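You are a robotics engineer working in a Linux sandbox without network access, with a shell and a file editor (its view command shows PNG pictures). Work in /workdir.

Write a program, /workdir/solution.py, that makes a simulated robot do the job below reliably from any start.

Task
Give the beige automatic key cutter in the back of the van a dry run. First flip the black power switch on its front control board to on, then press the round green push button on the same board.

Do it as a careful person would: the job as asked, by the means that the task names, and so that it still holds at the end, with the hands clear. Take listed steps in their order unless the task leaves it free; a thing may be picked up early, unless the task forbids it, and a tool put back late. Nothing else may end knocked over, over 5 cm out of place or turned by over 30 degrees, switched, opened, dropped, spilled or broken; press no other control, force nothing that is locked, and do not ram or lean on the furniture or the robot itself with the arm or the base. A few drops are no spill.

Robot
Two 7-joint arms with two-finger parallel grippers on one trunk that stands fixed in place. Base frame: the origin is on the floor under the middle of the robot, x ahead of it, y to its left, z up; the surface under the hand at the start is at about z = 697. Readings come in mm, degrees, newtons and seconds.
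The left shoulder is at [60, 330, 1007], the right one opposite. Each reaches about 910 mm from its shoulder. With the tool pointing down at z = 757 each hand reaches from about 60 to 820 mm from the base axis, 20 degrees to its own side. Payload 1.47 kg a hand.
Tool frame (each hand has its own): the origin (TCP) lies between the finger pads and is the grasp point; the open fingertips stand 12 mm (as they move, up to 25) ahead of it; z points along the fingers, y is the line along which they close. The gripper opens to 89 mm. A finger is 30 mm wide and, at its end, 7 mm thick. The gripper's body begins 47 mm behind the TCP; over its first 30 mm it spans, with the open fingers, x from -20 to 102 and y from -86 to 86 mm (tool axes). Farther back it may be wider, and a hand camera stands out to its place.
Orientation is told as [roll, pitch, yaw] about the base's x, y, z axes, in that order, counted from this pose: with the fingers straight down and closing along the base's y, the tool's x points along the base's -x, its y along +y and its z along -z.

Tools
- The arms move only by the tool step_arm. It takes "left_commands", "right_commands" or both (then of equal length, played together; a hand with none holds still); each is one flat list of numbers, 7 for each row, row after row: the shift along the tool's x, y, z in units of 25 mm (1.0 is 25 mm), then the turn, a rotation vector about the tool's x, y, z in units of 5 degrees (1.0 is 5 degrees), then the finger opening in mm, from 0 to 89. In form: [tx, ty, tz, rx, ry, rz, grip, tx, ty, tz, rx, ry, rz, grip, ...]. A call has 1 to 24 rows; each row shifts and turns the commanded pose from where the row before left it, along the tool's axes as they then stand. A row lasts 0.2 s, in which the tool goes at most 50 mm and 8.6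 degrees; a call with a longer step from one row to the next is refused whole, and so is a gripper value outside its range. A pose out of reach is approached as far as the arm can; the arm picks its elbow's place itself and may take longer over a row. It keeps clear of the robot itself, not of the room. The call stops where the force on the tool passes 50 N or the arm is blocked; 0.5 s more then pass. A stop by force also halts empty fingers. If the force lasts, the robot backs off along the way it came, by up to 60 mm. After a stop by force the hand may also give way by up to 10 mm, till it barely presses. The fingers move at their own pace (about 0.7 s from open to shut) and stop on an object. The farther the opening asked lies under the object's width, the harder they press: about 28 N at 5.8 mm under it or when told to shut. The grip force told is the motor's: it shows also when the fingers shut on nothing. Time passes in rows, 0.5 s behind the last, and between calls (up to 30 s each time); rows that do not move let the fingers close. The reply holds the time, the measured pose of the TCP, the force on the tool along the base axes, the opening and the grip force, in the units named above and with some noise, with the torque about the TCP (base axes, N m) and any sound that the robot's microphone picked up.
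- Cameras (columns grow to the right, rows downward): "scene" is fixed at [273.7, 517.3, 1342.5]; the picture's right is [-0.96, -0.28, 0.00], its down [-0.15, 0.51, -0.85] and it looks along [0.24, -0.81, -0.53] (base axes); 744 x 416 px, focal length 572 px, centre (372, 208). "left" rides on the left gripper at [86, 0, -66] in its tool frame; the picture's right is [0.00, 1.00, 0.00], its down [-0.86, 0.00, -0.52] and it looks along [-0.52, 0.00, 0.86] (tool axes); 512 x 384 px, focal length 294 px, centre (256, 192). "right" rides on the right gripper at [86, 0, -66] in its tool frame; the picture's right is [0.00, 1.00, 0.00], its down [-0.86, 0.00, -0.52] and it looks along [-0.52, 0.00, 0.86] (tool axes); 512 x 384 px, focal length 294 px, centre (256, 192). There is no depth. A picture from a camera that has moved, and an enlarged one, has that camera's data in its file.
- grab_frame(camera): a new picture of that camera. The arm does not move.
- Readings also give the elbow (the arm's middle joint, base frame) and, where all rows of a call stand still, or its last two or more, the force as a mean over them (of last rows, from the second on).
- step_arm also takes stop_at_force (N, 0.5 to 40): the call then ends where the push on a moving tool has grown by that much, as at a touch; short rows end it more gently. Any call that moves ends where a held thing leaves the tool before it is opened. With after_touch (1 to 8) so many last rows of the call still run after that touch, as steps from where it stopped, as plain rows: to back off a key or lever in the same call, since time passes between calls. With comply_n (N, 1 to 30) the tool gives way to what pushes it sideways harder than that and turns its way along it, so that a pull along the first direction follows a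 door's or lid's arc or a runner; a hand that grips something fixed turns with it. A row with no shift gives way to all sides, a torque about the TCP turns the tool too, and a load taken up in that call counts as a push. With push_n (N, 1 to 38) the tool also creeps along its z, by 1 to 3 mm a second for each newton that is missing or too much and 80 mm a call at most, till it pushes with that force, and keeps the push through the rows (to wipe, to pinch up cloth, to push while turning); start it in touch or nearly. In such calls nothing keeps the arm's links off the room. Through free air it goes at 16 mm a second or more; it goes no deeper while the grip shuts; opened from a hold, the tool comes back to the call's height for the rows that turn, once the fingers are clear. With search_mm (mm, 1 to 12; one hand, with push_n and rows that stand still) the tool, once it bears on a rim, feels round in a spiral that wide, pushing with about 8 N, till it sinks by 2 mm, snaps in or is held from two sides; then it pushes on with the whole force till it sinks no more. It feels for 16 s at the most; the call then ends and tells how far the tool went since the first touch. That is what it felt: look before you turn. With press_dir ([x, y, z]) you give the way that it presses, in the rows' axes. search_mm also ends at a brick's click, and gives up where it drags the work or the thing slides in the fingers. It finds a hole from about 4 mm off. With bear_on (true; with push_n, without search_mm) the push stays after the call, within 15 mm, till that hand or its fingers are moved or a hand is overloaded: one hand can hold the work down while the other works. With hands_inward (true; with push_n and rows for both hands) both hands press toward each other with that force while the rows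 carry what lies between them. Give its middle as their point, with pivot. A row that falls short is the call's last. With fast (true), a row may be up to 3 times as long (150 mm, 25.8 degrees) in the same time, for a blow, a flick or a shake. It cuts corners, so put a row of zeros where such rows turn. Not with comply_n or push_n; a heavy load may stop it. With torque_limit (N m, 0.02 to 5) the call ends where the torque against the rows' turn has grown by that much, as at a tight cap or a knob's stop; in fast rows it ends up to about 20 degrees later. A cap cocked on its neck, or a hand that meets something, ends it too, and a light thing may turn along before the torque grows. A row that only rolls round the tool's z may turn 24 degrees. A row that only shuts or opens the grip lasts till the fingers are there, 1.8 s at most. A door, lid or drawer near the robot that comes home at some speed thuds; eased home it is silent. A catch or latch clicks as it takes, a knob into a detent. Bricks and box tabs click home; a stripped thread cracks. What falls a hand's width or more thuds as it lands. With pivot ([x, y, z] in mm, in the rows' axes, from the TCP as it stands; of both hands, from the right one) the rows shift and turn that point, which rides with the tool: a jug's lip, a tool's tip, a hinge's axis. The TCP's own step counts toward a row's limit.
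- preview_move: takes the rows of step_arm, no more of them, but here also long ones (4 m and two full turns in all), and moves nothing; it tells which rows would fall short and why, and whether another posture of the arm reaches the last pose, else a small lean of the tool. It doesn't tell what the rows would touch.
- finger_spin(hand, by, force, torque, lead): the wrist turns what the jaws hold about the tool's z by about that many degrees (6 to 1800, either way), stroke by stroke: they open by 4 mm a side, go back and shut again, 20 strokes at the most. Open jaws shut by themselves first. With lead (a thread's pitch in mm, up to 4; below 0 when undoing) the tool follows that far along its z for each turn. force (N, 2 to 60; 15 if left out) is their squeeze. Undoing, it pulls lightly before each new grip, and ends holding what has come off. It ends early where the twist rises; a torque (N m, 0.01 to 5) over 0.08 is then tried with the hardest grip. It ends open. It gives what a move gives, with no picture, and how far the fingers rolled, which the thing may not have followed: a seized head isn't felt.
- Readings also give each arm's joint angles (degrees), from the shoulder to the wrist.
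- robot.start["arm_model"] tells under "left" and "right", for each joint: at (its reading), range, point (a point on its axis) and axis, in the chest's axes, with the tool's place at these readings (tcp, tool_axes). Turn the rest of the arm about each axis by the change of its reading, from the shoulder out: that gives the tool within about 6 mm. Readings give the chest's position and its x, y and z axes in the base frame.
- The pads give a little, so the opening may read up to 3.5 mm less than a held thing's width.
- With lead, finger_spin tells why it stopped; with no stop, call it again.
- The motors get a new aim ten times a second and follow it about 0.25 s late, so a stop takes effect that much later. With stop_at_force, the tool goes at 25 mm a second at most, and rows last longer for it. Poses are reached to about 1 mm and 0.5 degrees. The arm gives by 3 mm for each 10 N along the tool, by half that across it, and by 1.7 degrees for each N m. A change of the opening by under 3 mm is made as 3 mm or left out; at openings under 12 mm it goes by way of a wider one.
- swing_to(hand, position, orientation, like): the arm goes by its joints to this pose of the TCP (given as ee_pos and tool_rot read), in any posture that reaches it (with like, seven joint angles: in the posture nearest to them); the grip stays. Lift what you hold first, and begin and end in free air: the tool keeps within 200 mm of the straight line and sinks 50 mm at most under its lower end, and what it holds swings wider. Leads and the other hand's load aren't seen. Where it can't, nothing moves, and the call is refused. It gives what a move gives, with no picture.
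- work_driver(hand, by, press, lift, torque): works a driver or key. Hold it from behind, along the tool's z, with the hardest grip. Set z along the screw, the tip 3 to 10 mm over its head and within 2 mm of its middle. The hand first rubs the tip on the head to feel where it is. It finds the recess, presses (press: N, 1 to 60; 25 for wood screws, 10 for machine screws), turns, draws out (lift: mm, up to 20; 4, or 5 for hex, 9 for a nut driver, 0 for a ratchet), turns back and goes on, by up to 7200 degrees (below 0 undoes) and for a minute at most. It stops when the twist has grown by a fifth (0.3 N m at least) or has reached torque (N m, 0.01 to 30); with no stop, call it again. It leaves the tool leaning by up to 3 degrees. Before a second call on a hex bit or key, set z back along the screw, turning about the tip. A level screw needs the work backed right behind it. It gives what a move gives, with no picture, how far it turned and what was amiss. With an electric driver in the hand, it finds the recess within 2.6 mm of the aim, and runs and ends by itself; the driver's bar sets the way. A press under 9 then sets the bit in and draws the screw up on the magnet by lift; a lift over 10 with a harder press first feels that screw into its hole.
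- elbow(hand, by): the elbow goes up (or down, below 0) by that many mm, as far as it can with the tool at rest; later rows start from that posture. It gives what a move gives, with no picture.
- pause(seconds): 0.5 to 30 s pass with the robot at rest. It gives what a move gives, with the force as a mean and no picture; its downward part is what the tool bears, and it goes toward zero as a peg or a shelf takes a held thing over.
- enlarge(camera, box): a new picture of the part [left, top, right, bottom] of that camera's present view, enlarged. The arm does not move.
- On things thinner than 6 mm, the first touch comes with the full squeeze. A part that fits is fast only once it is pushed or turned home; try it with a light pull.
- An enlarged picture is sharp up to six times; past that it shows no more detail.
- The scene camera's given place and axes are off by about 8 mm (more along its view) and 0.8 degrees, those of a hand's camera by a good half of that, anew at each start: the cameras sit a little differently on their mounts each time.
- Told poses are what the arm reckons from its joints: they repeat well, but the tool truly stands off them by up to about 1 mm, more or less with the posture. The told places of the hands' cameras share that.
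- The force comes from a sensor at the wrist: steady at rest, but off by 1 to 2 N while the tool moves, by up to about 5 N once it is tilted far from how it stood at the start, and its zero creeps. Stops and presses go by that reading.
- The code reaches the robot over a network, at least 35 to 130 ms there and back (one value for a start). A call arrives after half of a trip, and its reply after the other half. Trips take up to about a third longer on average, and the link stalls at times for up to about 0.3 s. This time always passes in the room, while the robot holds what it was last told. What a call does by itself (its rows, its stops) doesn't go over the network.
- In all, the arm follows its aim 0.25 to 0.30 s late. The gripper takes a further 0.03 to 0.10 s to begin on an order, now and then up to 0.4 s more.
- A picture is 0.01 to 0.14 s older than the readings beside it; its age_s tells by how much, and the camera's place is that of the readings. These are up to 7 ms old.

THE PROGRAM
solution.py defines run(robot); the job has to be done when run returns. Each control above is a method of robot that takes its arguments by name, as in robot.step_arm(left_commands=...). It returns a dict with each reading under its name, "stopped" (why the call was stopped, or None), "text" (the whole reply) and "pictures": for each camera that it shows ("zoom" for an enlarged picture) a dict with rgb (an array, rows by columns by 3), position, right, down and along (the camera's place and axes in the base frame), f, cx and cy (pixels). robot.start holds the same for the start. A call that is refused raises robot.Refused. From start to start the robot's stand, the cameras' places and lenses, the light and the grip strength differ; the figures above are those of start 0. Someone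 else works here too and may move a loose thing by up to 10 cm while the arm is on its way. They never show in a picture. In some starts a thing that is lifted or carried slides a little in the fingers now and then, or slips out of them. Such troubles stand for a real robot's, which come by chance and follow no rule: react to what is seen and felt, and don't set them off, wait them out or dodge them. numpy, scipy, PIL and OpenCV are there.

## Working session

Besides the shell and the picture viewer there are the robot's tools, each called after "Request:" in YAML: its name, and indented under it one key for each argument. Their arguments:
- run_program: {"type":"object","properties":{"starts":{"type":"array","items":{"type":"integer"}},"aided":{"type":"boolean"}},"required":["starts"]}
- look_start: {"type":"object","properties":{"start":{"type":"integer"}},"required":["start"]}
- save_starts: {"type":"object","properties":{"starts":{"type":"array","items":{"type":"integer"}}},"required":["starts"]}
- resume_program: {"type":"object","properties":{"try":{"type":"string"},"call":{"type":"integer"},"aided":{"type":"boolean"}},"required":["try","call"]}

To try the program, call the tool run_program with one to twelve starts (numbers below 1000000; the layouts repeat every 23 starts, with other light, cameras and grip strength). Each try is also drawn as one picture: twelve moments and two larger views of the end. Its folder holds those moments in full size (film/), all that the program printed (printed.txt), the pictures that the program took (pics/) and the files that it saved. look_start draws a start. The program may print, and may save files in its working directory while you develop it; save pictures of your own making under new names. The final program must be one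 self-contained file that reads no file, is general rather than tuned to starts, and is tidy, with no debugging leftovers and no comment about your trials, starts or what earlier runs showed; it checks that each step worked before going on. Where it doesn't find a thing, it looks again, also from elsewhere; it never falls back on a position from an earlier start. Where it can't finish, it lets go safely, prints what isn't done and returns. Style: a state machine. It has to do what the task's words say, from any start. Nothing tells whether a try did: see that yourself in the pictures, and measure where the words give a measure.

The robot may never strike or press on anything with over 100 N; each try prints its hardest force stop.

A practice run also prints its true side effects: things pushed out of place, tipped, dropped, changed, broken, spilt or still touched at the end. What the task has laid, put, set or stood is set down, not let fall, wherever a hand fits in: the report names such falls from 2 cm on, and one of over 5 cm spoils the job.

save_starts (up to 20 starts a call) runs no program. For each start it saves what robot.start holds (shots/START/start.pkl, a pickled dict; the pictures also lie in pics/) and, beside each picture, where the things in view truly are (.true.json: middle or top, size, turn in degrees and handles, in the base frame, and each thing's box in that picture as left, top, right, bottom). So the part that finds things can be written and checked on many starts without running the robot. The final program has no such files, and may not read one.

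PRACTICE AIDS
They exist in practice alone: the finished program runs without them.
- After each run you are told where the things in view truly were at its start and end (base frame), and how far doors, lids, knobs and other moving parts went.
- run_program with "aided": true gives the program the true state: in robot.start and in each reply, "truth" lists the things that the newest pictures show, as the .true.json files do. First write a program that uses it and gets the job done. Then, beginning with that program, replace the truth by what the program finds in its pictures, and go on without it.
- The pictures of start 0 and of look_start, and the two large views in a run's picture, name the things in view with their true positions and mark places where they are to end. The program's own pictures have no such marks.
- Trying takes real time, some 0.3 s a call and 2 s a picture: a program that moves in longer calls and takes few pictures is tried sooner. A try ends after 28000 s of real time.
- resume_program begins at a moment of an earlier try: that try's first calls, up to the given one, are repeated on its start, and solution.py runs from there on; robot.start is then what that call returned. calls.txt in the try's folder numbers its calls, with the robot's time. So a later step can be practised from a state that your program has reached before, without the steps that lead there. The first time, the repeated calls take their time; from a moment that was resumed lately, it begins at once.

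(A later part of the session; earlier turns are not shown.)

View /workdir/dev/t.png

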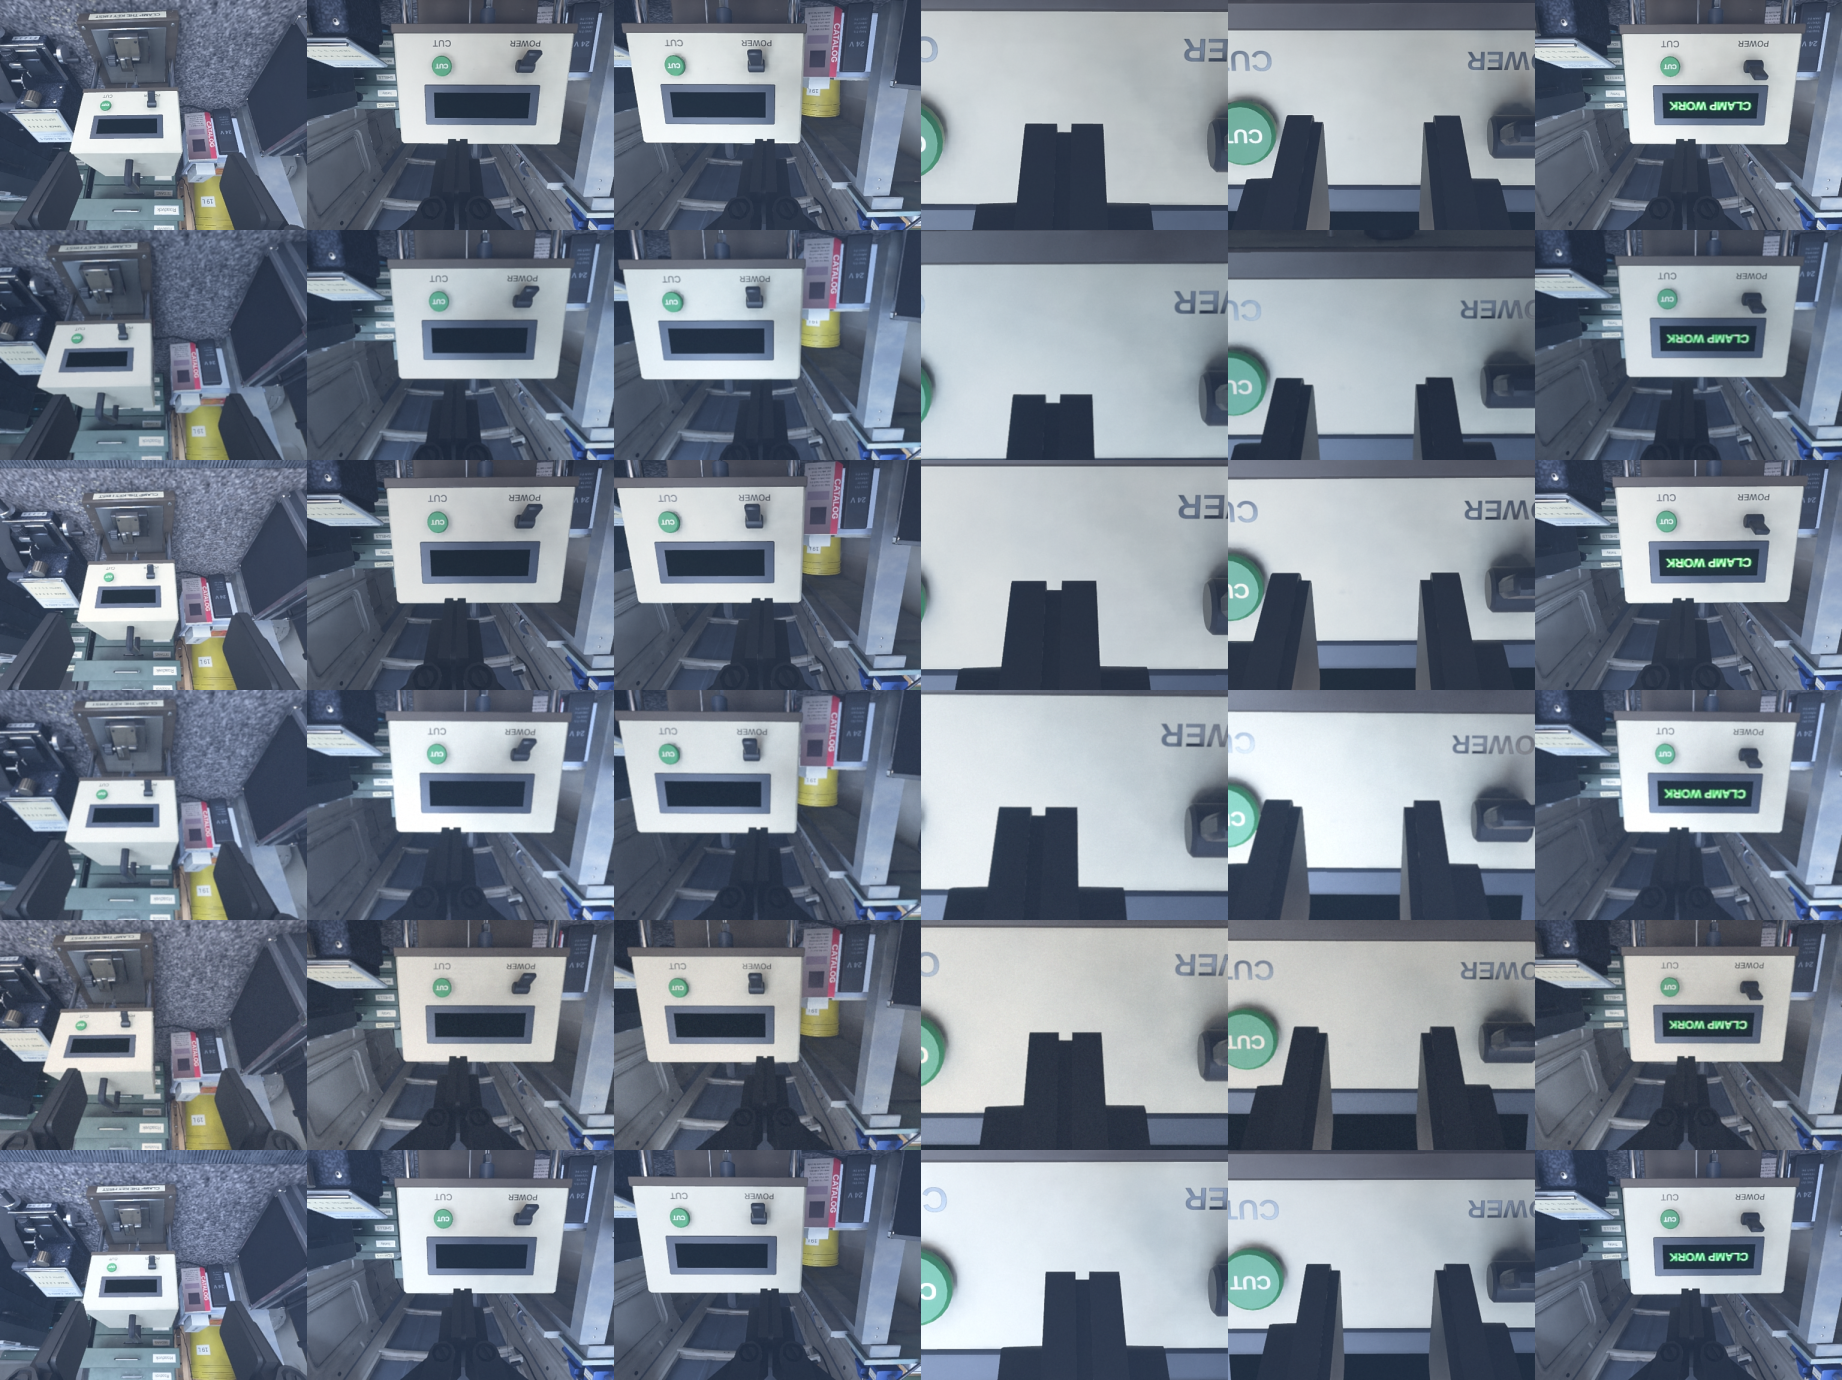

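```bash
cd /workdir; cat > dev/vision.py <<'E'
import cv2
import numpy as np
from scipy import ndimage

UP = np.array([0.0, 0.0, 1.0])
TIP_WIDTH = 14.0

def unit(vector):
    return vector / np.linalg.norm(vector)


class Picture:
    """A camera picture with its pinhole geometry; pixel (0, 0) has its middle at (0.5, 0.5)."""

    def __init__(self, data, shift=0.0):
        self.rgb = np.asarray(data["rgb"], np.float32)
        self.position = np.array(data["position"], float) + shift
        self.axes = np.array([data["right"], data["down"], data["along"]], float).T
        self.focal = float(data["f"])
        self.centre = np.array([data["cx"], data["cy"]], float)

    def at_depth(self, pixel, depth):
        """The point that shows at a pixel and lies that far along the camera's view."""
        offset = (np.asarray(pixel, float) - self.centre) / self.focal
        return self.position + self.axes @ np.append(offset, 1.0) * depth

    def project(self, points):
        local = (points - self.position) @ self.axes
        return self.centre + self.focal * local[..., :2] / np.maximum(local[..., 2:], 1e-6)


def triangulate(pictures, sights):
    """The point nearest to the lines from each camera through its sight, and their worst miss."""
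    across = []
    for picture, sight in zip(pictures, sights):
        way = unit(sight - picture.position)
        across.append(np.eye(3) - np.outer(way, way))
    pull = sum(a @ p.position for a, p in zip(across, pictures))
    point = np.linalg.lstsq(sum(across), pull, rcond=None)[0]
    return point, max(np.linalg.norm(a @ (point - p.position)) for a, p in zip(across, pictures))


def greenness(rgb):
    return (rgb[..., 1] - np.maximum(rgb[..., 0], rgb[..., 2])) / (rgb[..., 1] + 10.0)


def green_discs(picture):
    """Round green patches on a pale ground, as (middle pixel, diameter in pixels)."""
    rgb = cv2.GaussianBlur(picture.rgb, (0, 0), 0.7)
    green, grey = greenness(rgb), rgb.mean(axis=2)
    found = []
    for threshold in (0.11, 0.07, 0.16):
        mask = cv2.morphologyEx((green > threshold).astype(np.uint8), cv2.MORPH_CLOSE, np.ones((3, 3)))
        for contour in cv2.findContours(mask, cv2.RETR_EXTERNAL, cv2.CHAIN_APPROX_NONE)[0]:
            if cv2.contourArea(contour) < 40:
                continue
            (u, v), sizes, angle = cv2.fitEllipse(contour)
            short, long = sorted(sizes)
            oval_area = np.pi * short * long / 4
            if not (short > 0.5 * long and 0.85 * oval_area < cv2.contourArea(contour) < 1.1 * oval_area):
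                continue
            ring, disc = np.zeros((2,) + grey.shape, np.uint8)
            cv2.ellipse(ring, ((u, v), (1.5 * sizes[0], 1.5 * sizes[1]), angle), 1, 2)
            cv2.ellipse(disc, ((u, v), sizes, angle), 1, -1)
            ring, disc = ring > 0, disc > 0
            middle = np.array([u, v]) + 0.5
            if (ring.any() and np.percentile(grey[ring], 25) > 1.1 * np.median(grey[disc])
                    and np.median(green[disc]) > np.median(green[ring]) + 0.06
                    and all(np.linalg.norm(middle - other) > short for other, _ in found)):
                found.append((middle, long + 1.0))
    return found


def locate_button(first, second):
    """The green button's place from two pictures, or None."""
    matches = []
    for pixel_a, size_a in green_discs(first):
        for pixel_b, size_b in green_discs(second):
            point, miss = triangulate((first, second), (first.at_depth(pixel_a, 1), second.at_depth(pixel_b, 1)))
            sizes = [size * (point - picture.position) @ picture.axes[:, 2] / picture.focal
                     for picture, size in ((first, size_a), (second, size_b))]
            if miss < 3.0 and 14 < min(sizes) and max(sizes) < 34:
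                matches.append((miss, point, sizes))
    return min(matches, key=lambda m: m[0]) if matches else None


class FaceOnView:
    """A picture redrawn on the upright plane through the button, split into its dark parts."""

    STEP = 0.3

    def __init__(self, picture, button, inward):
        self.button, self.left = button, np.cross(UP, inward)
        self.across, self.height = np.meshgrid(np.arange(-160, 160, self.STEP), np.arange(-70, 110, self.STEP))
        pixels = picture.project(self.point(self.across[..., None], self.height[..., None])) - 0.5
        self.rgb = cv2.remap(cv2.GaussianBlur(picture.rgb, (0, 0), 0.6), pixels.astype(np.float32), None, cv2.INTER_LINEAR)
        grey = self.rgb.mean(axis=2)
        radius = np.hypot(self.across, self.height)
        around_button = (radius > 15) & (radius < 19)
        self.level = np.median(grey[around_button])
        brush = cv2.getStructuringElement(cv2.MORPH_ELLIPSE, (13, 13))
        dark = cv2.morphologyEx((grey < 0.62 * self.level).astype(np.uint8), cv2.MORPH_OPEN, brush) > 0
        pale, _ = ndimage.label(~dark)
        panel = pale == np.bincount(pale[around_button], weights=~dark[around_button]).argmax()
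        labels, count = ndimage.label(ndimage.binary_fill_holes(panel) & ~panel)
        parts = [labels == i for i in range(1, count + 1)]
        parts = [part for part in parts if radius[part].min() > 15]
        self.display = self.largest(parts, 1500, 12000)
        self.switch = self.largest([p for p in parts if np.median(grey[p]) < 0.5 * self.level], 130, 900)
        self.dark=dark

    def point(self, across, height):
        return self.button + across * self.left + height * UP

    def largest(self, parts, least, most):
        return max((p for p in parts if least < p.sum() * self.STEP ** 2 < most), key=np.sum, default=None)

    def display_ends(self):
        """The middles of the display's right and left edges."""
        middle = self.height[self.display].mean()
        band = self.display & (np.abs(self.height - middle) < 6)
        rows = band.any(axis=1)
        right = np.where(band, self.across, np.inf).min(axis=1)[rows].mean()
        left = np.where(band, self.across, -np.inf).max(axis=1)[rows].mean()
        return self.point(right, middle), self.point(left, middle)

    def switch_ends(self):
        """The middles of the lower and upper ends of the switch's outline."""
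        across, height = self.across[self.switch], self.height[self.switch]
        return [self.point(across[np.abs(height - end) < 3].mean(), end) for end in (height.min(), height.max())]

    def lit_share(self):
        inside = self.rgb[self.display]
        return np.mean((greenness(inside) > 0.12) & (inside[:, 1] > 0.5 * self.level))


def fingertip_edge(picture, expected):
    """The two pixel corners of the shut fingertips' end against the pale panel, or None."""
    grey = cv2.GaussianBlur(picture.rgb.mean(axis=2), (0, 0), 1.0)
    width = TIP_WIDTH * picture.focal / ((expected - picture.position) @ picture.axes[:, 2])
    dark = grey < (np.percentile(grey, 3) + np.percentile(grey, 65)) / 2
    span = int(0.3 * width)
    solid = cv2.morphologyEx(dark.astype(np.uint8), cv2.MORPH_OPEN, np.ones((span // 2, span // 2))) > 0
    labels, _ = ndimage.label(solid)
    aim = picture.project(expected)
    edges = []
    for row in range(2, len(grey) - span - 8):
        pass
    return edges
E
cat > dev/ev1.py <<'E'
import pickle,sys,glob,time
sys.path.insert(0,'dev')
from vision import *
np.set_printoptions(precision=1,suppress=True)
for f in sorted(glob.glob('runs/005_*/data.pkl')):
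    D=pickle.load(open(f,'rb')); P={k:Picture(v) for k,v in D.items() if isinstance(v,dict)}
    s=locate_button(P['s1'],P['s2'])
    print(f[9:-9],'coarse',s[1]-D['bt'],round(s[0],2),np.array(s[2]),[len(green_discs(p)) for p in P.values()])
    for a,b in (('m1','m2'),('o1','o2')):
        t=time.time()
        pics=P[a],P[b]
        m,bt,sz=locate_button(*pics)
        V=[FaceOnView(p,bt,np.array([1.,0,0])) for p in pics]
        de=[triangulate(pics,x) for x in zip(*[v.display_ends() for v in V])]
        se=[triangulate(pics,x) for x in zip(*[v.switch_ends() for v in V])]
        d=de[1][0]-de[0][0]
        print('   ',a,bt-D['bt'],'yaw %.1f len %.1f'%(np.degrees(np.arctan2(-d[0],d[1])),np.linalg.norm(d)),'disp',(de[0][0]+de[1][0])/2-bt,'lo',se[0][0]-bt,'hi',se[1][0]-bt,'miss',np.array([m]+[x[1] for x in de+se]),'lit %.2f'%V[0].lit_share(),'%.1fs'%(time.time()-t))
E
python3 dev/ev1.py
```

```text
start1 coarse [-2.7  1.2  2.8] 0.13 [21.2 20.5] [1, 1, 1, 1, 1, 1, 1, 0, 0, 1, 1, 1]
    m1 [ 0.3 -0.1 -0.6] yaw -7.6 len 120.6 disp [-9.5 51.3 40.7] lo [-28.2  89.5 -14.1] hi [-6.9 90.   7.1] miss [0.  0.7 0.8 0.1 0. ] lit 0.00 0.2s
    o1 [ 0.5 -0.2 -0.6] yaw -8.2 len 120.2 disp [-10.2  51.6  40.5] lo [-6.3 90.5 -7. ] hi [-29.3  89.3  13.8] miss [0.  0.6 0.8 0.1 0. ] lit 0.12 0.2s
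start10 coarse [18.1  4.2 -0.9] 0.14 [20.7 20.8] [1, 1, 1, 1, 1, 1, 0, 0, 1, 0, 1, 1]
    m1 [15.8  2.9  9.7] yaw 2.8 len 130.2 disp [-0.2 45.8 43. ] lo [-29.4  89.5 -14.5] hi [-7.4 90.3  6.5] miss [0.1 0.3 0.3 0.1 0. ] lit 0.00 0.2s
    o1 [15.2  3.3  9.4] yaw 2.8 len 130.3 disp [ 0.4 45.7 43.1] lo [-6.6 90.3 -7.4] hi [-30.   89.3  12.8] miss [0.1 0.1 0.1 0.3 0.2] lit 0.12 0.2s
start11 coarse [ 3.7  4.5 -0.2] 0.16 [21.1 20.5] [1, 1, 1, 1, 1, 1, 0, 0, 0, 0, 1, 1]
    m1 [4.  3.6 1.2] yaw -6.1 len 121.7 disp [-7.9 50.2 41.3] lo [-27.6  89.7 -13.9] hi [-6.5 90.2  7.1] miss [0.1 0.3 0.3 0.1 0. ] lit 0.00 0.2s
    o1 [4.5 3.4 1.1] yaw -4.6 len 123.1 disp [-7.  49.7 41.4] lo [-5.5 91.1 -6.9] hi [-29.9  89.4  13.9] miss [0.2 0.9 1.  0.3 0.2] lit 0.12 0.2s
start13 coarse [1.4 5.3 5. ] 0.24 [20.7 20.3] [1, 1, 1, 1, 1, 1, 0, 0, 0, 0, 1, 1]
    m1 [3.6 5.7 2.4] yaw 0.4 len 122.0 disp [ 0.5 50.5 43.7] lo [-27.2  90.5 -13.6] hi [-5.  91.   7.5] miss [0.2 0.2 0.2 0.2 0.2] lit 0.00 0.2s
    o1 [3.9 5.4 2.6] yaw 0.4 len 122.5 disp [ 1.1 50.6 43.8] lo [-4.8 91.2 -6.6] hi [-28.   90.3  14.1] miss [0.  0.1 0.1 0.1 0. ] lit 0.12 0.2s
start18 coarse [-8.  -0.1  7.6] 0.29 [23.2 21.7] [1, 1, 1, 1, 1, 1, 1, 0, 0, 1, 1, 1]
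    m1 [-8.3  0.7 -1.5] yaw -6.1 len 123.2 disp [-5.3 50.2 41.1] lo [-26.6  89.9 -14.2] hi [-4.2 90.4  6.8] miss [0.1 0.4 0.5 0.  0. ] lit 0.00 0.2s
    o1 [-9.9  0.9 -1. ] yaw -6.7 len 122.1 disp [-5.7 50.1 40.7] lo [-4.5 89.8 -7.2] hi [-26.8  89.1  13.5] miss [0.2 0.3 0.3 0.3 0.2] lit 0.12 0.2s
start2 coarse [ 1.7 -2.1  7.1] 0.17 [22.6 19.6] [1, 1, 1, 1, 1, 1, 0, 0, 0, 0, 1, 1]
    m1 [-2.3 -2.6  5. ] yaw -7.6 len 119.5 disp [-9.1 51.6 39.6] lo [-17.3  91.  -16.3] hi [-5.3 90.2  6.7] miss [0.4 0.5 0.6 0.5 0. ] lit 0.00 0.2s
    o1 [-2.4 -2.7  4.7] yaw -7.4 len 119.8 disp [-9.  51.4 39.7] lo [-4.6 90.3 -7.8] hi [-28.4  89.4  13.5] miss [0.5 0.5 0.6 0.7 0.2] lit 0.12 0.3s
start3 coarse [-7.3 -2.6  3.3] 0.32 [20.3 20. ] [1, 1, 1, 1, 1, 1, 0, 0, 0, 0, 1, 1]
    m1 [-6.  -3.4 -4. ] yaw -8.0 len 119.7 disp [-9.  51.9 40.9] lo [-28.   89.5 -14.1] hi [-5.6 90.3  6.9] miss [0.2 0.4 0.5 0.3 0. ] lit 0.00 0.2s
    o1 [-6.1 -3.6 -3.7] yaw -7.4 len 120.2 disp [-8.3 51.6 41.1] lo [-5.9 90.4 -7.2] hi [-28.5  89.4  13.7] miss [0.5 0.2 0.2 0.4 0.5] lit 0.13 0.2s
start4 coarse [-0.9 -7.9 -0.8] 0.19 [21.8 20.9] [1, 1, 1, 1, 1, 1, 0, 0, 0, 0, 1, 1]
    m1 [-0.1 -6.4 -2.8] yaw -7.6 len 119.5 disp [-7.2 50.9 40.7] lo [-24.2  90.  -13.6] hi [-4.3 89.9  7.8] miss [0.4 1.3 1.4 0.3 0.6] lit 0.00 0.2s
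    o1 [-0.3 -6.5 -2.9] yaw -7.3 len 119.7 disp [-6.6 50.8 40.8] lo [-3.7 90.3 -6.7] hi [-26.8  89.3  14.6] miss [0.4 1.2 1.3 0.  0.5] lit 0.14 0.2s
start5 coarse [ 6.6 -2.8 -4.6] 0.05 [22.5 21.5] [1, 1, 1, 1, 1, 1, 1, 0, 0, 1, 1, 1]
    m1 [ 8.4 -1.8  0.5] yaw -7.7 len 121.0 disp [-7.9 50.8 40.4] lo [-27.   89.6 -13.8] hi [-5.3 90.1  6.8] miss [0.  0.8 0.8 0.  0. ] lit 0.00 0.2s
    o1 [ 7.4 -1.6  0.5] yaw -7.2 len 121.8 disp [-6.4 50.1 40.3] lo [-3.9 90.4 -7.3] hi [-27.2  89.   13.7] miss [0.  0.8 0.9 0.3 0.1] lit 0.14 0.2s
start9 coarse [ 9.5  0.1 -4.1] 0.56 [19.9 19.6] [1, 1, 1, 1, 1, 1, 0, 0, 0, 0, 1, 1]
    m1 [8.6 1.5 1. ] yaw -8.2 len 122.7 disp [-7.1 51.1 41.2] lo [-25.7  90.3 -14.2] hi [-3.6 90.9  7.4] miss [0.3 0.1 0.2 0.2 0.3] lit 0.00 0.2s
    o1 [11.6 -0.1  1.5] yaw -8.9 len 123.1 disp [-9.3 52.3 41.4] lo [-4.5 92.3 -7.2] hi [-28.4  91.4  14.2] miss [0.2 0.6 0.7 0.2 0. ] lit 0.12 0.2s
```

```bash
cd /workdir; cat > dev/ev2.py <<'E'
import pickle,sys,glob,time
sys.path.insert(0,'dev')
from vision import *
from PIL import Image
rows=[]
for s in (1,2,10):
    D=pickle.load(open(f'runs/005_start{s}/data.pkl','rb')); P={k:Picture(v) for k,v in D.items() if isinstance(v,dict)}
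    pics=P['m1'],P['m2']
    m,bt,sz=locate_button(*pics)
    r=[]
    for p in pics:
        v=FaceOnView(p,bt,np.array([1.,0,0])); im=v.rgb.astype(np.uint8).copy()
        for mk,c in ((v.dark,(255,255,0)),(v.display,(255,0,0)),(v.switch,(255,0,255))):
            cv2.drawContours(im,cv2.findContours(mk.astype(np.uint8),cv2.RETR_LIST,cv2.CHAIN_APPROX_NONE)[0],-1,c,1)
        r.append(im[100:500,380:1000][::-1,::-1])
        g=v.rgb.mean(2); print(v.level, g[370,470:560:6].round(), np.percentile(g[v.switch],[10,50,90]).round())
    rows.append(np.hstack(r))
Image.fromarray(np.vstack(rows)).save('dev/t.png')
E
python3 dev/ev2.py
```

```text
211.90059 [130. 136. 135. 133. 133. 119.  48.  48.  49.  48.  48.  48.  48.  48.
  47.] [67. 74. 99.]
227.70892 [227. 130. 133. 134. 134. 136.  56.  53.  52.  53.  53.  52.  52.  51.
  52.] [ 73.  84. 121.]
207.4214 [141. 140. 137. 136. 134. 125.  53.  47.  46.  47.  47.  47.  46.  46.
  45.] [ 64.  71. 115.]
227.5012 [227. 140. 134. 133. 134. 134.  81.  50.  50.  50.  50.  50.  50.  51.
  50.] [ 75.  90. 127.]
245.33307 [148. 148. 147. 146. 145. 128.  63.  56.  56.  56.  57.  55.  54.  55.
  54.] [ 81.  89. 122.]
237.54451 [200. 139. 138. 139. 139. 133.  68.  51.  53.  50.  51.  51.  51.  53.
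  52.] [ 80.  91. 124.]
```

View /workdir/dev/t.png

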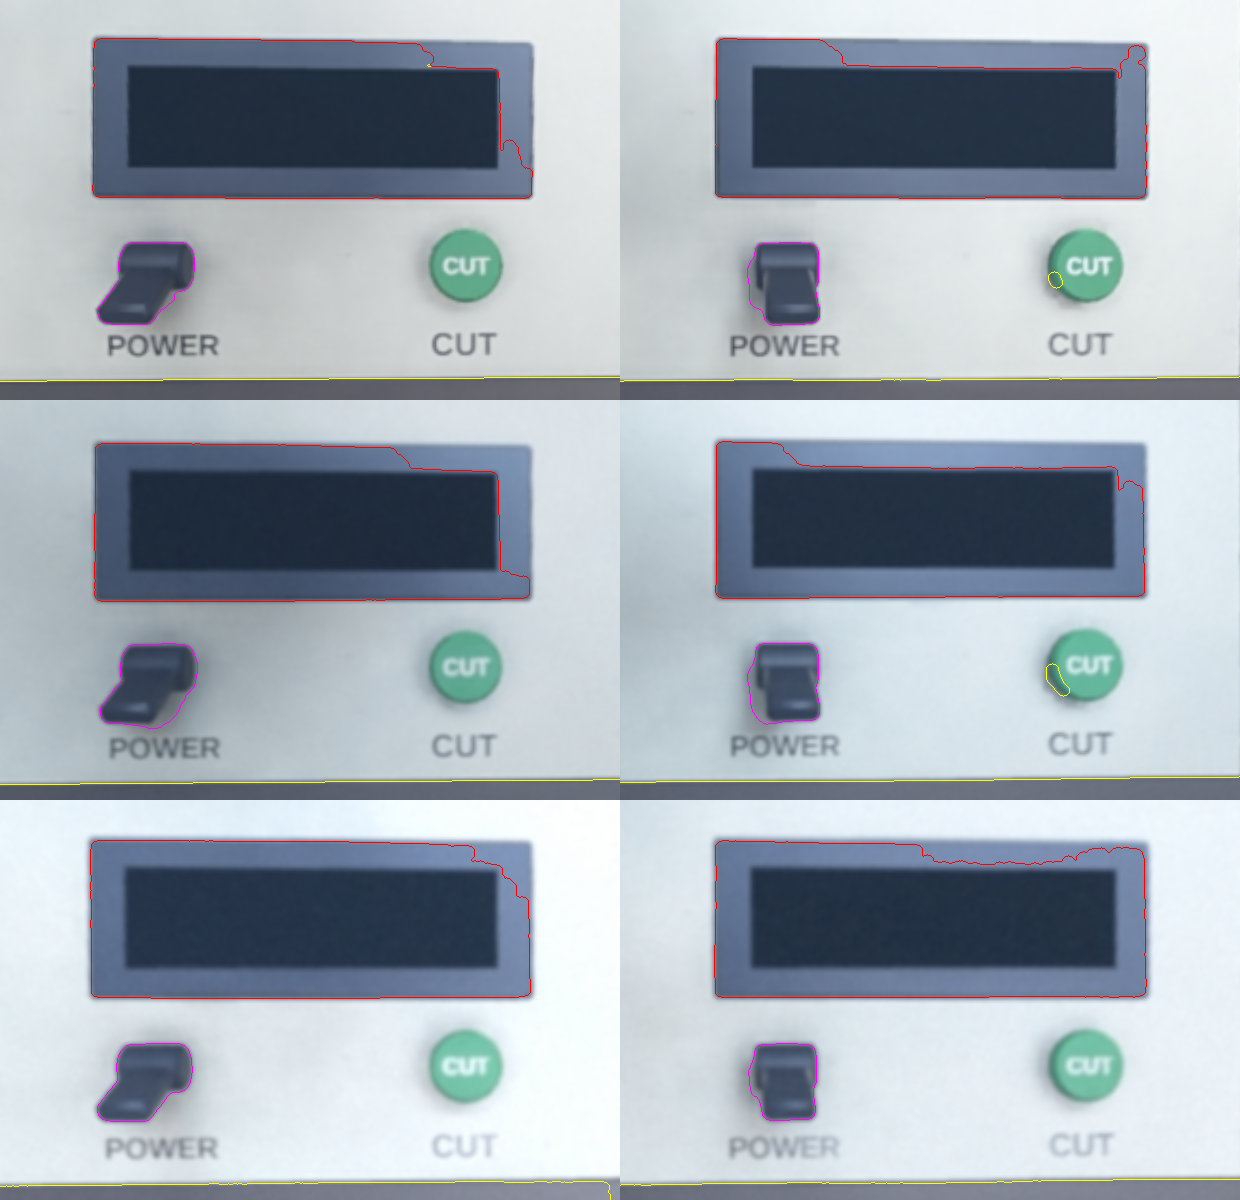

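```bash
cd /workdir; python3 - <<'E'
s=open('dev/vision.py').read()
i=s.index('class FaceOnView')
s=s[:i]+'''class FaceOnView:
    """A picture redrawn on the upright plane through the button, with the board's dark parts."""

    STEP = 0.3

    def __init__(self, picture, button, inward):
        self.button, self.left = button, np.cross(UP, inward)
        self.across, self.height = np.meshgrid(np.arange(-160, 160, self.STEP), np.arange(-70, 110, self.STEP))
        self.from_button = np.hypot(self.across, self.height)
        pixels = picture.project(self.point(self.across[..., None], self.height[..., None])) - 0.5
        smooth = cv2.GaussianBlur(picture.rgb, (0, 0), 0.6)
        self.rgb = cv2.remap(smooth, pixels.astype(np.float32), None, cv2.INTER_LINEAR)
        red = cv2.blur(self.rgb[..., 0], (3, 3))
        self.panel_level = cv2.morphologyEx(cv2.blur(red, (9, 9)), cv2.MORPH_CLOSE, square(65 / self.STEP))
        self.shade = red / (self.panel_level + 1.0)
        self.display = self.dark_part(0.7, 1500, 12000)
        self.switch = self.dark_part(0.55, 130, 1000)
        if self.switch is not None:
            body = np.percentile(self.shade[self.switch], 30)
            self.switch = self.dark_part(body + 0.22 * (1 - body), 130, 700)

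    def point(self, across, height):
        return self.button + across * self.left + height * UP

    def dark_part(self, threshold, least, most):
        """The largest dark patch of that many square mm that the panel surrounds; lettering is ignored."""
        brush = cv2.getStructuringElement(cv2.MORPH_ELLIPSE, (11, 11))
        dark = cv2.morphologyEx((self.shade < threshold).astype(np.uint8), cv2.MORPH_OPEN, brush) > 0
        pale, _ = ndimage.label(~dark)
        by_button = ~dark & (self.from_button > 14) & (self.from_button < 19)
        if not by_button.any():
            return None
        panel = pale == np.bincount(pale[by_button]).argmax()
        labels, count = ndimage.label(ndimage.binary_fill_holes(panel) & ~panel)
        parts = (labels == index for index in range(1, count + 1))
        fitting = (part for part in parts
                   if least < part.sum() * self.STEP ** 2 < most and self.from_button[part].min() > 14)
        return max(fitting, key=np.sum, default=None)

    def display_ends(self):
        """The middles of the display's right and left edges."""
        middle = self.height[self.display].mean()
        band = self.display & (np.abs(self.height - middle) < 6)
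        rows = band.any(axis=1)
        right = np.where(band, self.across, np.inf).min(axis=1)[rows].mean()
        left = np.where(band, self.across, -np.inf).max(axis=1)[rows].mean()
        return self.point(right, middle), self.point(left, middle)

    def switch_ends(self):
        """The middles of the lower and upper ends of the switch's outline."""
        across, height = self.across[self.switch], self.height[self.switch]
        return [self.point(across[np.abs(height - end) < 3].mean(), end) for end in (height.min(), height.max())]

    def lit_share(self):
        inside = self.rgb[self.display]
        return np.mean((greenness(inside) > 0.12) & (inside[:, 1] > 0.5 * self.panel_level[self.display]))


def square(side):
    return np.ones((int(side) // 2 * 2 + 1,) * 2, np.uint8)


def seen_fingertip(picture, expected):
    """Where the picture puts the near edge of the shut fingertips, judged by its known width, or None."""
    red = cv2.GaussianBlur(picture.rgb[..., 0], (0, 0), 1.0)
    width = TIP_WIDTH * picture.focal / ((expected - picture.position) @ picture.axes[:, 2])
    dark = (red < (np.percentile(red, 3) + np.percentile(red, 65)) / 2).astype(np.uint8)
    labels, _ = ndimage.label(cv2.morphologyEx(dark, cv2.MORPH_OPEN, square(0.1 * width)))
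    at_wrist = labels[-1][labels[-1] > 0]
    if not at_wrist.size:
        return None
    fingers = labels == np.bincount(at_wrist).argmax()
    top = fingers.any(axis=1).argmax()
    rows = np.arange(top + int(0.12 * width), min(top + int(0.45 * width), len(fingers)))
    if top == 0 or len(rows) < 0.25 * width:
        return None
    corners = []
    for side in (fingers[rows].argmax(axis=1), fingers.shape[1] - fingers[rows, ::-1].argmax(axis=1)):
        line = np.polyfit(rows + 0.5 - top, side, 1)
        if abs(line[0]) > 0.3 or np.abs(np.polyval(line, rows + 0.5 - top) - side).max() > 0.03 * width:
            return None
        corners.append(line[1])
    span = corners[1] - corners[0]
    if not 0.75 * width < span < 1.35 * width:
        return None
    end = np.median(fingers[:, int(corners[0]) + 3:int(corners[1]) - 3].argmax(axis=0))
    return picture.at_depth((np.mean(corners), end), TIP_WIDTH * picture.focal / span)
'''
open('dev/vision.py','w').write(s)
E
cat > dev/ev1.py <<'E'
import pickle,sys,glob,time
sys.path.insert(0,'dev')
from vision import *
np.set_printoptions(precision=1,suppress=True,linewidth=200)
E=[]
for f in sorted(glob.glob('runs/005_*/data.pkl')):
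    D=pickle.load(open(f,'rb'))
    p,R=D['c0z']['tcp']; ex=p+R@[15,0,25.]
    seen=seen_fingertip(Picture(D['c0z']),ex)
    sh=ex-seen
    P={k:Picture(v,sh) for k,v in D.items() if isinstance(v,dict)}
    print(f[9:-9],'shift',sh,'w',D['c0z']['w'],'f',D['m1']['f'])
    for a,b in (('m1','m2'),('o1','o2')):
        pics=P[a],P[b]
        m,bt,sz=locate_button(*pics)
        V=[FaceOnView(p,bt,np.array([1.,0,0])) for p in pics]
        de=[triangulate(pics,x) for x in zip(*[v.display_ends() for v in V])]
        se=[triangulate(pics,x) for x in zip(*[v.switch_ends() for v in V])]
        d=de[1][0]-de[0][0]
        E.append(np.r_[bt-D['bt'],se[0][0]-D['sw'],se[1][0]-D['sw']])
        print('   ',a,bt-D['bt'],'yaw %.1f len %.1f'%(np.degrees(np.arctan2(-d[0],d[1])),np.linalg.norm(d)),'disp',(de[0][0]+de[1][0])/2-bt,'lo',se[0][0]-D['sw'],'hi',se[1][0]-D['sw'],'miss %.1f'%max([m]+[x[1] for x in de+se]),'lit %.2f'%V[0].lit_share())
E=np.array(E)
for e in (E[::2],E[1::2]): print(e.mean(0),e.std(0))
E
python3 dev/ev1.py
```

```text
start1 shift [-9.2  0.4 -5.4] w 0.0 f 294.5
    m1 [-9.   0.3 -6. ] yaw 2.5 len 131.8 disp [ 1.  45.2 44.1] lo [-141.1  -46.3   -3. ] hi [-140.4  -47.8    8.5] miss 7.1 lit 0.00
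    o1 [-8.8  0.2 -6. ] yaw 2.4 len 132.1 disp [ 1.2 45.4 44.1] lo [-11.8   0.5 -12.6] hi [-34.1  -0.6   7.4] miss 0.1 lit 0.12
start10 shift [-26.5  -3.9 -16. ] w 0.0 f 294.5
    m1 [-10.6  -1.   -6.3] yaw 3.0 len 131.7 disp [ 0.1 45.5 43.9] lo [-36.7  -1.6 -20.2] hi [-14.8  -0.8  -0.3] miss 0.1 lit 0.00
    o1 [-11.3  -0.6  -6.6] yaw 2.8 len 131.9 disp [ 0.8 45.4 44. ] lo [-15.3  -0.6 -13.1] hi [-36.8  -1.3   5.7] miss 0.3 lit 0.12
start11 shift [-13.8  -3.1  -8.1] w 0.0 f 294.5
    m1 [-9.8  0.5 -6.9] yaw 2.3 len 131.7 disp [ 1.3 45.3 44.1] lo [-34.3  -0.  -20.2] hi [-12.4   0.7  -0.4] miss 0.1 lit 0.00
    o1 [-9.2  0.3 -7. ] yaw 2.7 len 131.7 disp [ 0.7 45.2 44.2] lo [-141.4  -51.7   -3.3] hi [-145.3  -50.1    5. ] miss 2.4 lit 0.12
start13 shift [-11.8  -6.8 -10.2] w 0.0 f 294.5
    m1 [-8.2 -1.1 -7.8] yaw 1.5 len 132.6 disp [ 1.8 45.6 44.7] lo [-32.   -0.7 -21. ] hi [-7.5  1.  -3.5] miss 2.8 lit 0.00
    o1 [-7.9 -1.4 -7.6] yaw 1.3 len 133.0 disp [ 2.2 45.7 44.8] lo [-140.3  -55.4   -5.1] hi [-144.3  -53.9    2.8] miss 2.4 lit 0.12
start18 shift [-0.5 -1.2 -4.5] w 0.0 f 294.5
    m1 [-8.8 -0.5 -6. ] yaw 1.2 len 132.2 disp [ 2.5 45.5 44.1] lo [-132.9  -46.9   -2.9] hi [-131.8  -48.5    9. ] miss 7.3 lit 0.00
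    o1 [-10.5  -0.3  -5.5] yaw 1.1 len 131.1 disp [ 2.5 45.3 43.8] lo [-131.9  -49.6   -0.2] hi [-136.2  -47.2   10.9] miss 6.1 lit 0.11
start2 shift [ -8.4   2.6 -11.6] w 0.0 f 294.5
    m1 [-10.7  -0.   -6.6] yaw 2.1 len 131.3 disp [ 1.6 45.5 43.6] lo [-132.9  -54.8  -15.8] hi [-139.3  -49.8   -7.7] miss 12.6 lit 0.00
    o1 [-10.8  -0.1  -6.8] yaw 2.1 len 131.1 disp [ 1.1 45.4 43.5] lo [-12.5   0.2 -14. ] hi [-35.1  -0.8   6.1] miss 0.5 lit 0.12
start3 shift [-3.2  3.2 -1.8] w 0.0 f 294.5
    m1 [-9.1 -0.2 -5.8] yaw 2.1 len 131.5 disp [ 1.3 45.4 43.9] lo [-33.5  -0.7 -19.5] hi [-11.   -0.    0.6] miss 0.2 lit 0.00
    o1 [-9.3 -0.4 -5.5] yaw 2.0 len 131.5 disp [ 1.5 45.4 43.9] lo [-12.1  -0.2 -12. ] hi [-33.8  -1.    7.6] miss 0.5 lit 0.12
start4 shift [-11.6   6.6  -4.5] w 0.0 f 294.5
    m1 [-11.7   0.1  -7.3] yaw 1.1 len 131.1 disp [ 2.3 44.9 44.1] lo [-140.4  -42.7   -2.7] hi [-139.6  -44.1    9.1] miss 6.8 lit 0.00
    o1 [-11.9   0.1  -7.4] yaw 1.0 len 131.2 disp [ 2.6 45.  44.1] lo [-137.8  -45.1   -1. ] hi [-141.6  -42.8   10.4] miss 5.6 lit 0.13
start5 shift [-20.5   1.   -7.8] w 0.0 f 294.5
    m1 [-12.   -0.8  -7.3] yaw 1.6 len 131.2 disp [ 1.7 45.4 43.9] lo [-35.4  -1.3 -20.9] hi [-13.7  -0.7  -1.1] miss 0.0 lit 0.00
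    o1 [-13.1  -0.6  -7.4] yaw 1.3 len 131.0 disp [ 2.4 45.2 43.8] lo [-148.5  -49.4   -3.2] hi [-152.3  -48.1    5. ] miss 2.6 lit 0.13
start9 shift [-18.4  -3.1  -8. ] w 0.0 f 294.5
    m1 [-9.8 -1.7 -7. ] yaw 1.4 len 132.7 disp [ 2.9 45.6 44.4] lo [-147.5  -49.7   -4.9] hi [-146.5  -52.     3.6] miss 4.2 lit 0.00
    o1 [-6.8 -3.2 -6.6] yaw 1.6 len 134.0 disp [ 2.  46.2 44.9] lo [ -8.9  -1.3 -12.9] hi [-31.1  -1.9   7. ] miss 0.2 lit 0.11
[-10.   -0.4  -6.7 -86.7 -24.5 -13.1 -75.7 -24.2   1.8] [ 1.2  0.7  0.6 52.4 23.8  8.1 63.9 24.3  5.4]
[ -9.9  -0.6  -6.6 -76.  -25.3  -7.7 -89.1 -24.8   6.8] [ 1.8  1.   0.7 64.1 25.1  5.3 55.  23.8  2.3]
```

```bash
cd /workdir; sed -i 's/TIP_WIDTH = 14.0/TIP_WIDTH = 12.6/' dev/vision.py; cat > dev/ev2.py <<'E'
import pickle,sys,glob,time
sys.path.insert(0,'dev')
from vision import *
from PIL import Image
rows=[]
for s in map(int,sys.argv[1:]):
    D=pickle.load(open(f'runs/005_start{s}/data.pkl','rb')); P={k:Picture(v) for k,v in D.items() if isinstance(v,dict)}
    pics=P['m1'],P['m2']
    m,bt,sz=locate_button(*pics)
    r=[]
    for p in pics:
        v=FaceOnView(p,bt,np.array([1.,0,0])); im=v.rgb.astype(np.uint8).copy()
        for mk,c in ((v.display,(255,0,0)),(v.switch,(255,0,255))):
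            cv2.drawContours(im,cv2.findContours(mk.astype(np.uint8),cv2.RETR_LIST,cv2.CHAIN_APPROX_NONE)[0],-1,c,1)
        r.append(cv2.resize(im[::-1,::-1],None,fx=.6,fy=.6,interpolation=cv2.INTER_AREA))
    rows.append(np.hstack(r))
Image.fromarray(np.vstack(rows)).save('dev/t.png')
E
python3 dev/ev2.py 1 13
```

```text
(no output)
```

View /workdir/dev/t.png

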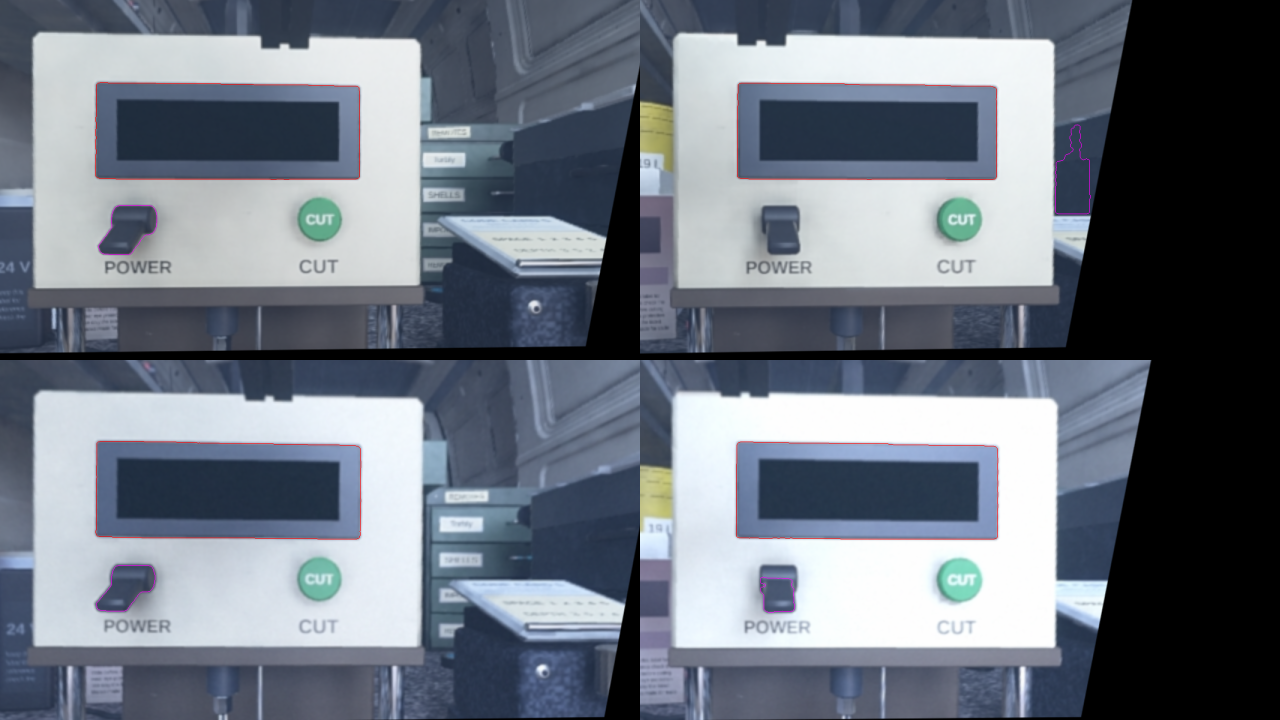

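```bash
cd /workdir; python3 - <<'E'
s=open('dev/vision.py').read()
old=s[s.index("        self.panel_level = cv2.morph"):s.index("    def point(self")]
new='''        self.panel_level = cv2.morphologyEx(cv2.blur(red, (9, 9)), cv2.MORPH_CLOSE, square(65 / self.STEP))
        self.by_button = (self.from_button > 14) & (self.from_button < 19)
        self.shade = red / np.maximum(self.panel_level, 0.7 * np.median(red[self.by_button]) + 1.0)
        self.display = self.dark_part(0.7, 1500, 12000, self.height > 0)
        self.switch = None
        if self.display is not None:
            span = self.across[self.display]
            below = (self.across > span.min() - 15) & (self.across < span.max() + 15) & (np.abs(self.height) < 15)
            self.switch = self.without_shadow(self.dark_part(0.6, 130, 1000, below))

'''
s=s.replace(old,new)
old=s[s.index("    def dark_part"):s.index("    def display_ends")]
new='''    def dark_part(self, threshold, least, most, region):
        """The largest dark patch of that many square mm that the panel surrounds, mostly in the region."""
        brush = cv2.getStructuringElement(cv2.MORPH_ELLIPSE, (11, 11))
        dark = cv2.morphologyEx((self.shade < threshold).astype(np.uint8), cv2.MORPH_OPEN, brush) > 0
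        pale, _ = ndimage.label(~dark)
        panel = pale == np.bincount(pale[self.by_button & ~dark], minlength=1).argmax()
        labels, count = ndimage.label(ndimage.binary_fill_holes(panel) & ~panel)
        parts = (labels == index for index in range(1, count + 1))
        fitting = (part for part in parts if least < part.sum() * self.STEP ** 2 < most
                   and self.from_button[part].min() > 14 and region[part].mean() > 0.5)
        return max(fitting, key=np.sum, default=None)

    def without_shadow(self, part):
        if part is None:
            return None
        body = np.percentile(self.shade[part], 30)
        solid = part & (self.shade < body + 0.25 * (1 - body))
        solid = cv2.morphologyEx(solid.astype(np.uint8), cv2.MORPH_OPEN, np.ones((3, 11), np.uint8)) > 0
        return solid if solid.any() else None

'''
s=s.replace(old,new)
open('dev/vision.py','w').write(s)
E
python3 dev/ev1.py
```

```text
start1 shift [ 2.9  0.7 -0.8] w 0.0 f 294.5
    m1 [ 3.1  0.5 -1.4] yaw 2.5 len 131.8 disp [ 1.1 45.2 44.1] lo [-21.6  -0.1 -15. ] hi [-0.1  0.6  5.3] miss 0.1 lit 0.00
    o1 [ 3.3  0.4 -1.4] yaw 2.4 len 132.1 disp [ 1.2 45.4 44.1] lo [ 0.   0.6 -7.8] hi [-22.1  -0.3  11.9] miss 0.0 lit 0.12
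start10 shift [-13.3  -3.2 -10.6] w 0.0 f 294.5
    m1 [ 2.5 -0.3 -0.9] yaw 3.1 len 131.6 disp [ 0.1 45.4 43.9] lo [-23.5  -0.9 -14.9] hi [-1.4 -0.1  5. ] miss 0.3 lit 0.00
    o1 [ 1.9  0.1 -1.2] yaw 2.8 len 131.8 disp [ 0.8 45.4 44. ] lo [-1.9  0.2 -7.7] hi [-23.8  -0.6  11.1] miss 0.3 lit 0.12
start11 shift [-1.3 -2.6 -3.3] w 0.0 f 294.5
    m1 [ 2.7  1.  -2.1] yaw 2.4 len 131.6 disp [ 1.3 45.2 44.1] lo [-21.7   0.5 -15.4] hi [0.1 1.2 4.6] miss 0.2 lit 0.00
    o1 [ 3.2  0.8 -2.2] yaw 2.6 len 131.6 disp [ 0.7 45.3 44.3] lo [-0.1  1.3 -8.4] hi [-22.6   0.2  11.2] miss 0.3 lit 0.12
start13 shift [ 0.2 -5.6 -5.1] w 0.0 f 294.5
    m1 [ 3.8  0.1 -2.8] yaw 1.5 len 132.5 disp [ 1.7 45.6 44.7] lo [-19.9   0.5 -15.9] hi [2.2 0.9 4.3] miss 0.3 lit 0.00
    o1 [ 4.1 -0.3 -2.6] yaw 1.3 len 132.9 disp [ 2.2 45.7 44.8] lo [ 2.6  0.8 -8.5] hi [-19.8   0.   11. ] miss 0.1 lit 0.12
start18 shift [10.4 -0.8 -0.1] w 0.0 f 294.5
    m1 [ 2.1 -0.1 -1.6] yaw 1.2 len 132.2 disp [ 2.6 45.5 44.1] lo [-21.   -0.3 -15.5] hi [1.9 0.2 4.9] miss 0.1 lit 0.00
    o1 [ 0.4  0.1 -1.1] yaw 1.1 len 131.1 disp [ 2.5 45.3 43.8] lo [-0.6 -0.2 -7.9] hi [-22.2  -0.8  11.8] miss 0.3 lit 0.11
start2 shift [ 3.3  2.6 -6.4] w 0.0 f 294.5
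    m1 [ 1.   0.  -1.4] yaw 2.1 len 131.3 disp [ 1.6 45.5 43.6] lo [-22.   -0.4 -15.5] hi [-1.   0.1  4.7] miss 0.4 lit 0.00
    o1 [ 0.9 -0.1 -1.6] yaw 2.2 len 131.0 disp [ 1.1 45.4 43.5] lo [-1.1 -0.  -8.5] hi [-23.1  -0.7  11.2] miss 0.5 lit 0.12
start3 shift [7.8 3.4 2.3] w 0.0 f 294.5
    m1 [ 1.8 -0.1 -1.7] yaw 2.1 len 131.5 disp [ 1.4 45.4 43.9] lo [-22.6  -0.6 -15.3] hi [-0.4  0.1  4.7] miss 0.2 lit 0.00
    o1 [ 1.7 -0.2 -1.4] yaw 2.0 len 131.5 disp [ 1.5 45.4 43.9] lo [-1.2 -0.1 -7.8] hi [-22.8  -0.8  11.8] miss 0.5 lit 0.12
start4 shift [ 0.4  6.3 -0.1] w 0.0 f 294.5
    m1 [ 0.3 -0.1 -2.9] yaw 1.1 len 131.0 disp [ 2.3 44.9 44.1] lo [-22.   -0.5 -15.7] hi [-0.3 -0.2  4.2] miss 0.4 lit 0.00
    o1 [ 0.1 -0.1 -3. ] yaw 1.0 len 131.2 disp [ 2.6 44.9 44.1] lo [-0.6 -0.1 -8.7] hi [-22.7  -0.8  10.9] miss 0.5 lit 0.13
start5 shift [-7.4  1.3 -3.1] w 0.0 f 294.5
    m1 [ 1.1 -0.5 -2.6] yaw 1.7 len 131.1 disp [ 1.6 45.3 43.9] lo [-22.6  -1.  -16.1] hi [-0.3 -0.4  3.8] miss 0.2 lit 0.00
    o1 [ 0.  -0.3 -2.6] yaw 1.4 len 131.0 disp [ 2.3 45.2 43.8] lo [-1.3 -0.3 -8.9] hi [-23.   -1.2  10.6] miss 0.1 lit 0.13
start9 shift [-5.6 -2.5 -3.1] w 0.0 f 294.5
    m1 [ 3.  -1.1 -2.1] yaw 1.3 len 132.6 disp [ 2.9 45.6 44.4] lo [-19.7  -0.9 -15.6] hi [ 2.9 -0.3  4.7] miss 0.3 lit 0.00
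    o1 [ 6.  -2.6 -1.7] yaw 1.6 len 133.9 disp [ 2.  46.2 44.9] lo [ 4.4 -0.5 -8.2] hi [-18.4  -1.3  11.9] miss 0.2 lit 0.11
[  2.1  -0.1  -1.9 -21.7  -0.4 -15.5   0.3   0.2   4.6] [1.  0.5 0.6 1.1 0.5 0.3 1.4 0.5 0.4]
[  2.2  -0.2  -1.9   0.    0.2  -8.2 -22.1  -0.6  11.3] [1.9 0.9 0.6 1.9 0.5 0.4 1.6 0.4 0.5]
```

```bash
cd /workdir; cat > dev/ev3.py <<'E'
import pickle,sys,glob,time
sys.path.insert(0,'dev')
from vision import *
np.set_printoptions(precision=2,suppress=True,linewidth=200)
for f in sorted(glob.glob('runs/005_*/data.pkl'))[:10]:
    D=pickle.load(open(f,'rb'))
    for k in ('s1','m2','pre'):
        p=Picture(D[k]); rgb=cv2.GaussianBlur(p.rgb,(0,0),.7); green,grey=greenness(rgb),rgb.mean(2)
        uv=p.project(D['bt'])
        mask=cv2.morphologyEx((green>.11).astype(np.uint8),cv2.MORPH_CLOSE,np.ones((3,3)))
        cs=[c for c in cv2.findContours(mask,cv2.RETR_EXTERNAL,cv2.CHAIN_APPROX_NONE)[0] if cv2.contourArea(c)>40]
        c=min(cs,key=lambda c:np.linalg.norm(c[:,0].mean(0)-uv))
        (u,v),sz,a=cv2.fitEllipse(c)
        ring,disc=np.zeros((2,)+grey.shape,np.uint8)
        cv2.ellipse(ring,((u,v),(1.5*sz[0],1.5*sz[1]),a),1,2);cv2.ellipse(disc,((u,v),sz,a),1,-1)
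        print(f[14:-9],k,len(cs),len(green_discs(p)),np.array(sz),'fill %.2f'%(cv2.contourArea(c)/(np.pi*sz[0]*sz[1]/4)),'ring/disc',np.percentile(grey[ring>0],[25,50])/np.median(grey[disc>0]),'green %.2f %.2f'%(np.median(green[disc>0]),np.median(green[ring>0])),'R ratio %.2f'%(np.median(rgb[ring>0][:,0])/np.median(rgb[disc>0][:,0])))
E
python3 dev/ev3.py
```

```text
1 s1 1 1 [14.42 17.32] fill 0.99 ring/disc [1.51 1.56] green 0.15 0.00 R ratio 2.02
1 m2 1 1 [29.97 34.18] fill 1.00 ring/disc [1.49 1.56] green 0.16 -0.00 R ratio 2.11
1 pre 1 1 [25.97 30.47] fill 0.08 ring/disc [1.27 1.41] green 0.10 -0.01 R ratio 1.81
10 s1 1 1 [ 4.67 14.35] fill 0.80 ring/disc [1.06 1.19] green 0.13 0.04 R ratio 1.43
10 m2 1 1 [25.85 28.55] fill 1.00 ring/disc [1.35 1.44] green 0.12 -0.03 R ratio 1.87Traceback (most recent call last):
  File "/workdir/dev/ev3.py", line 12, in <module>
    c=min(cs,key=lambda c:np.linalg.norm(c[:,0].mean(0)-uv))
ValueError: min() iterable argument is empty
```

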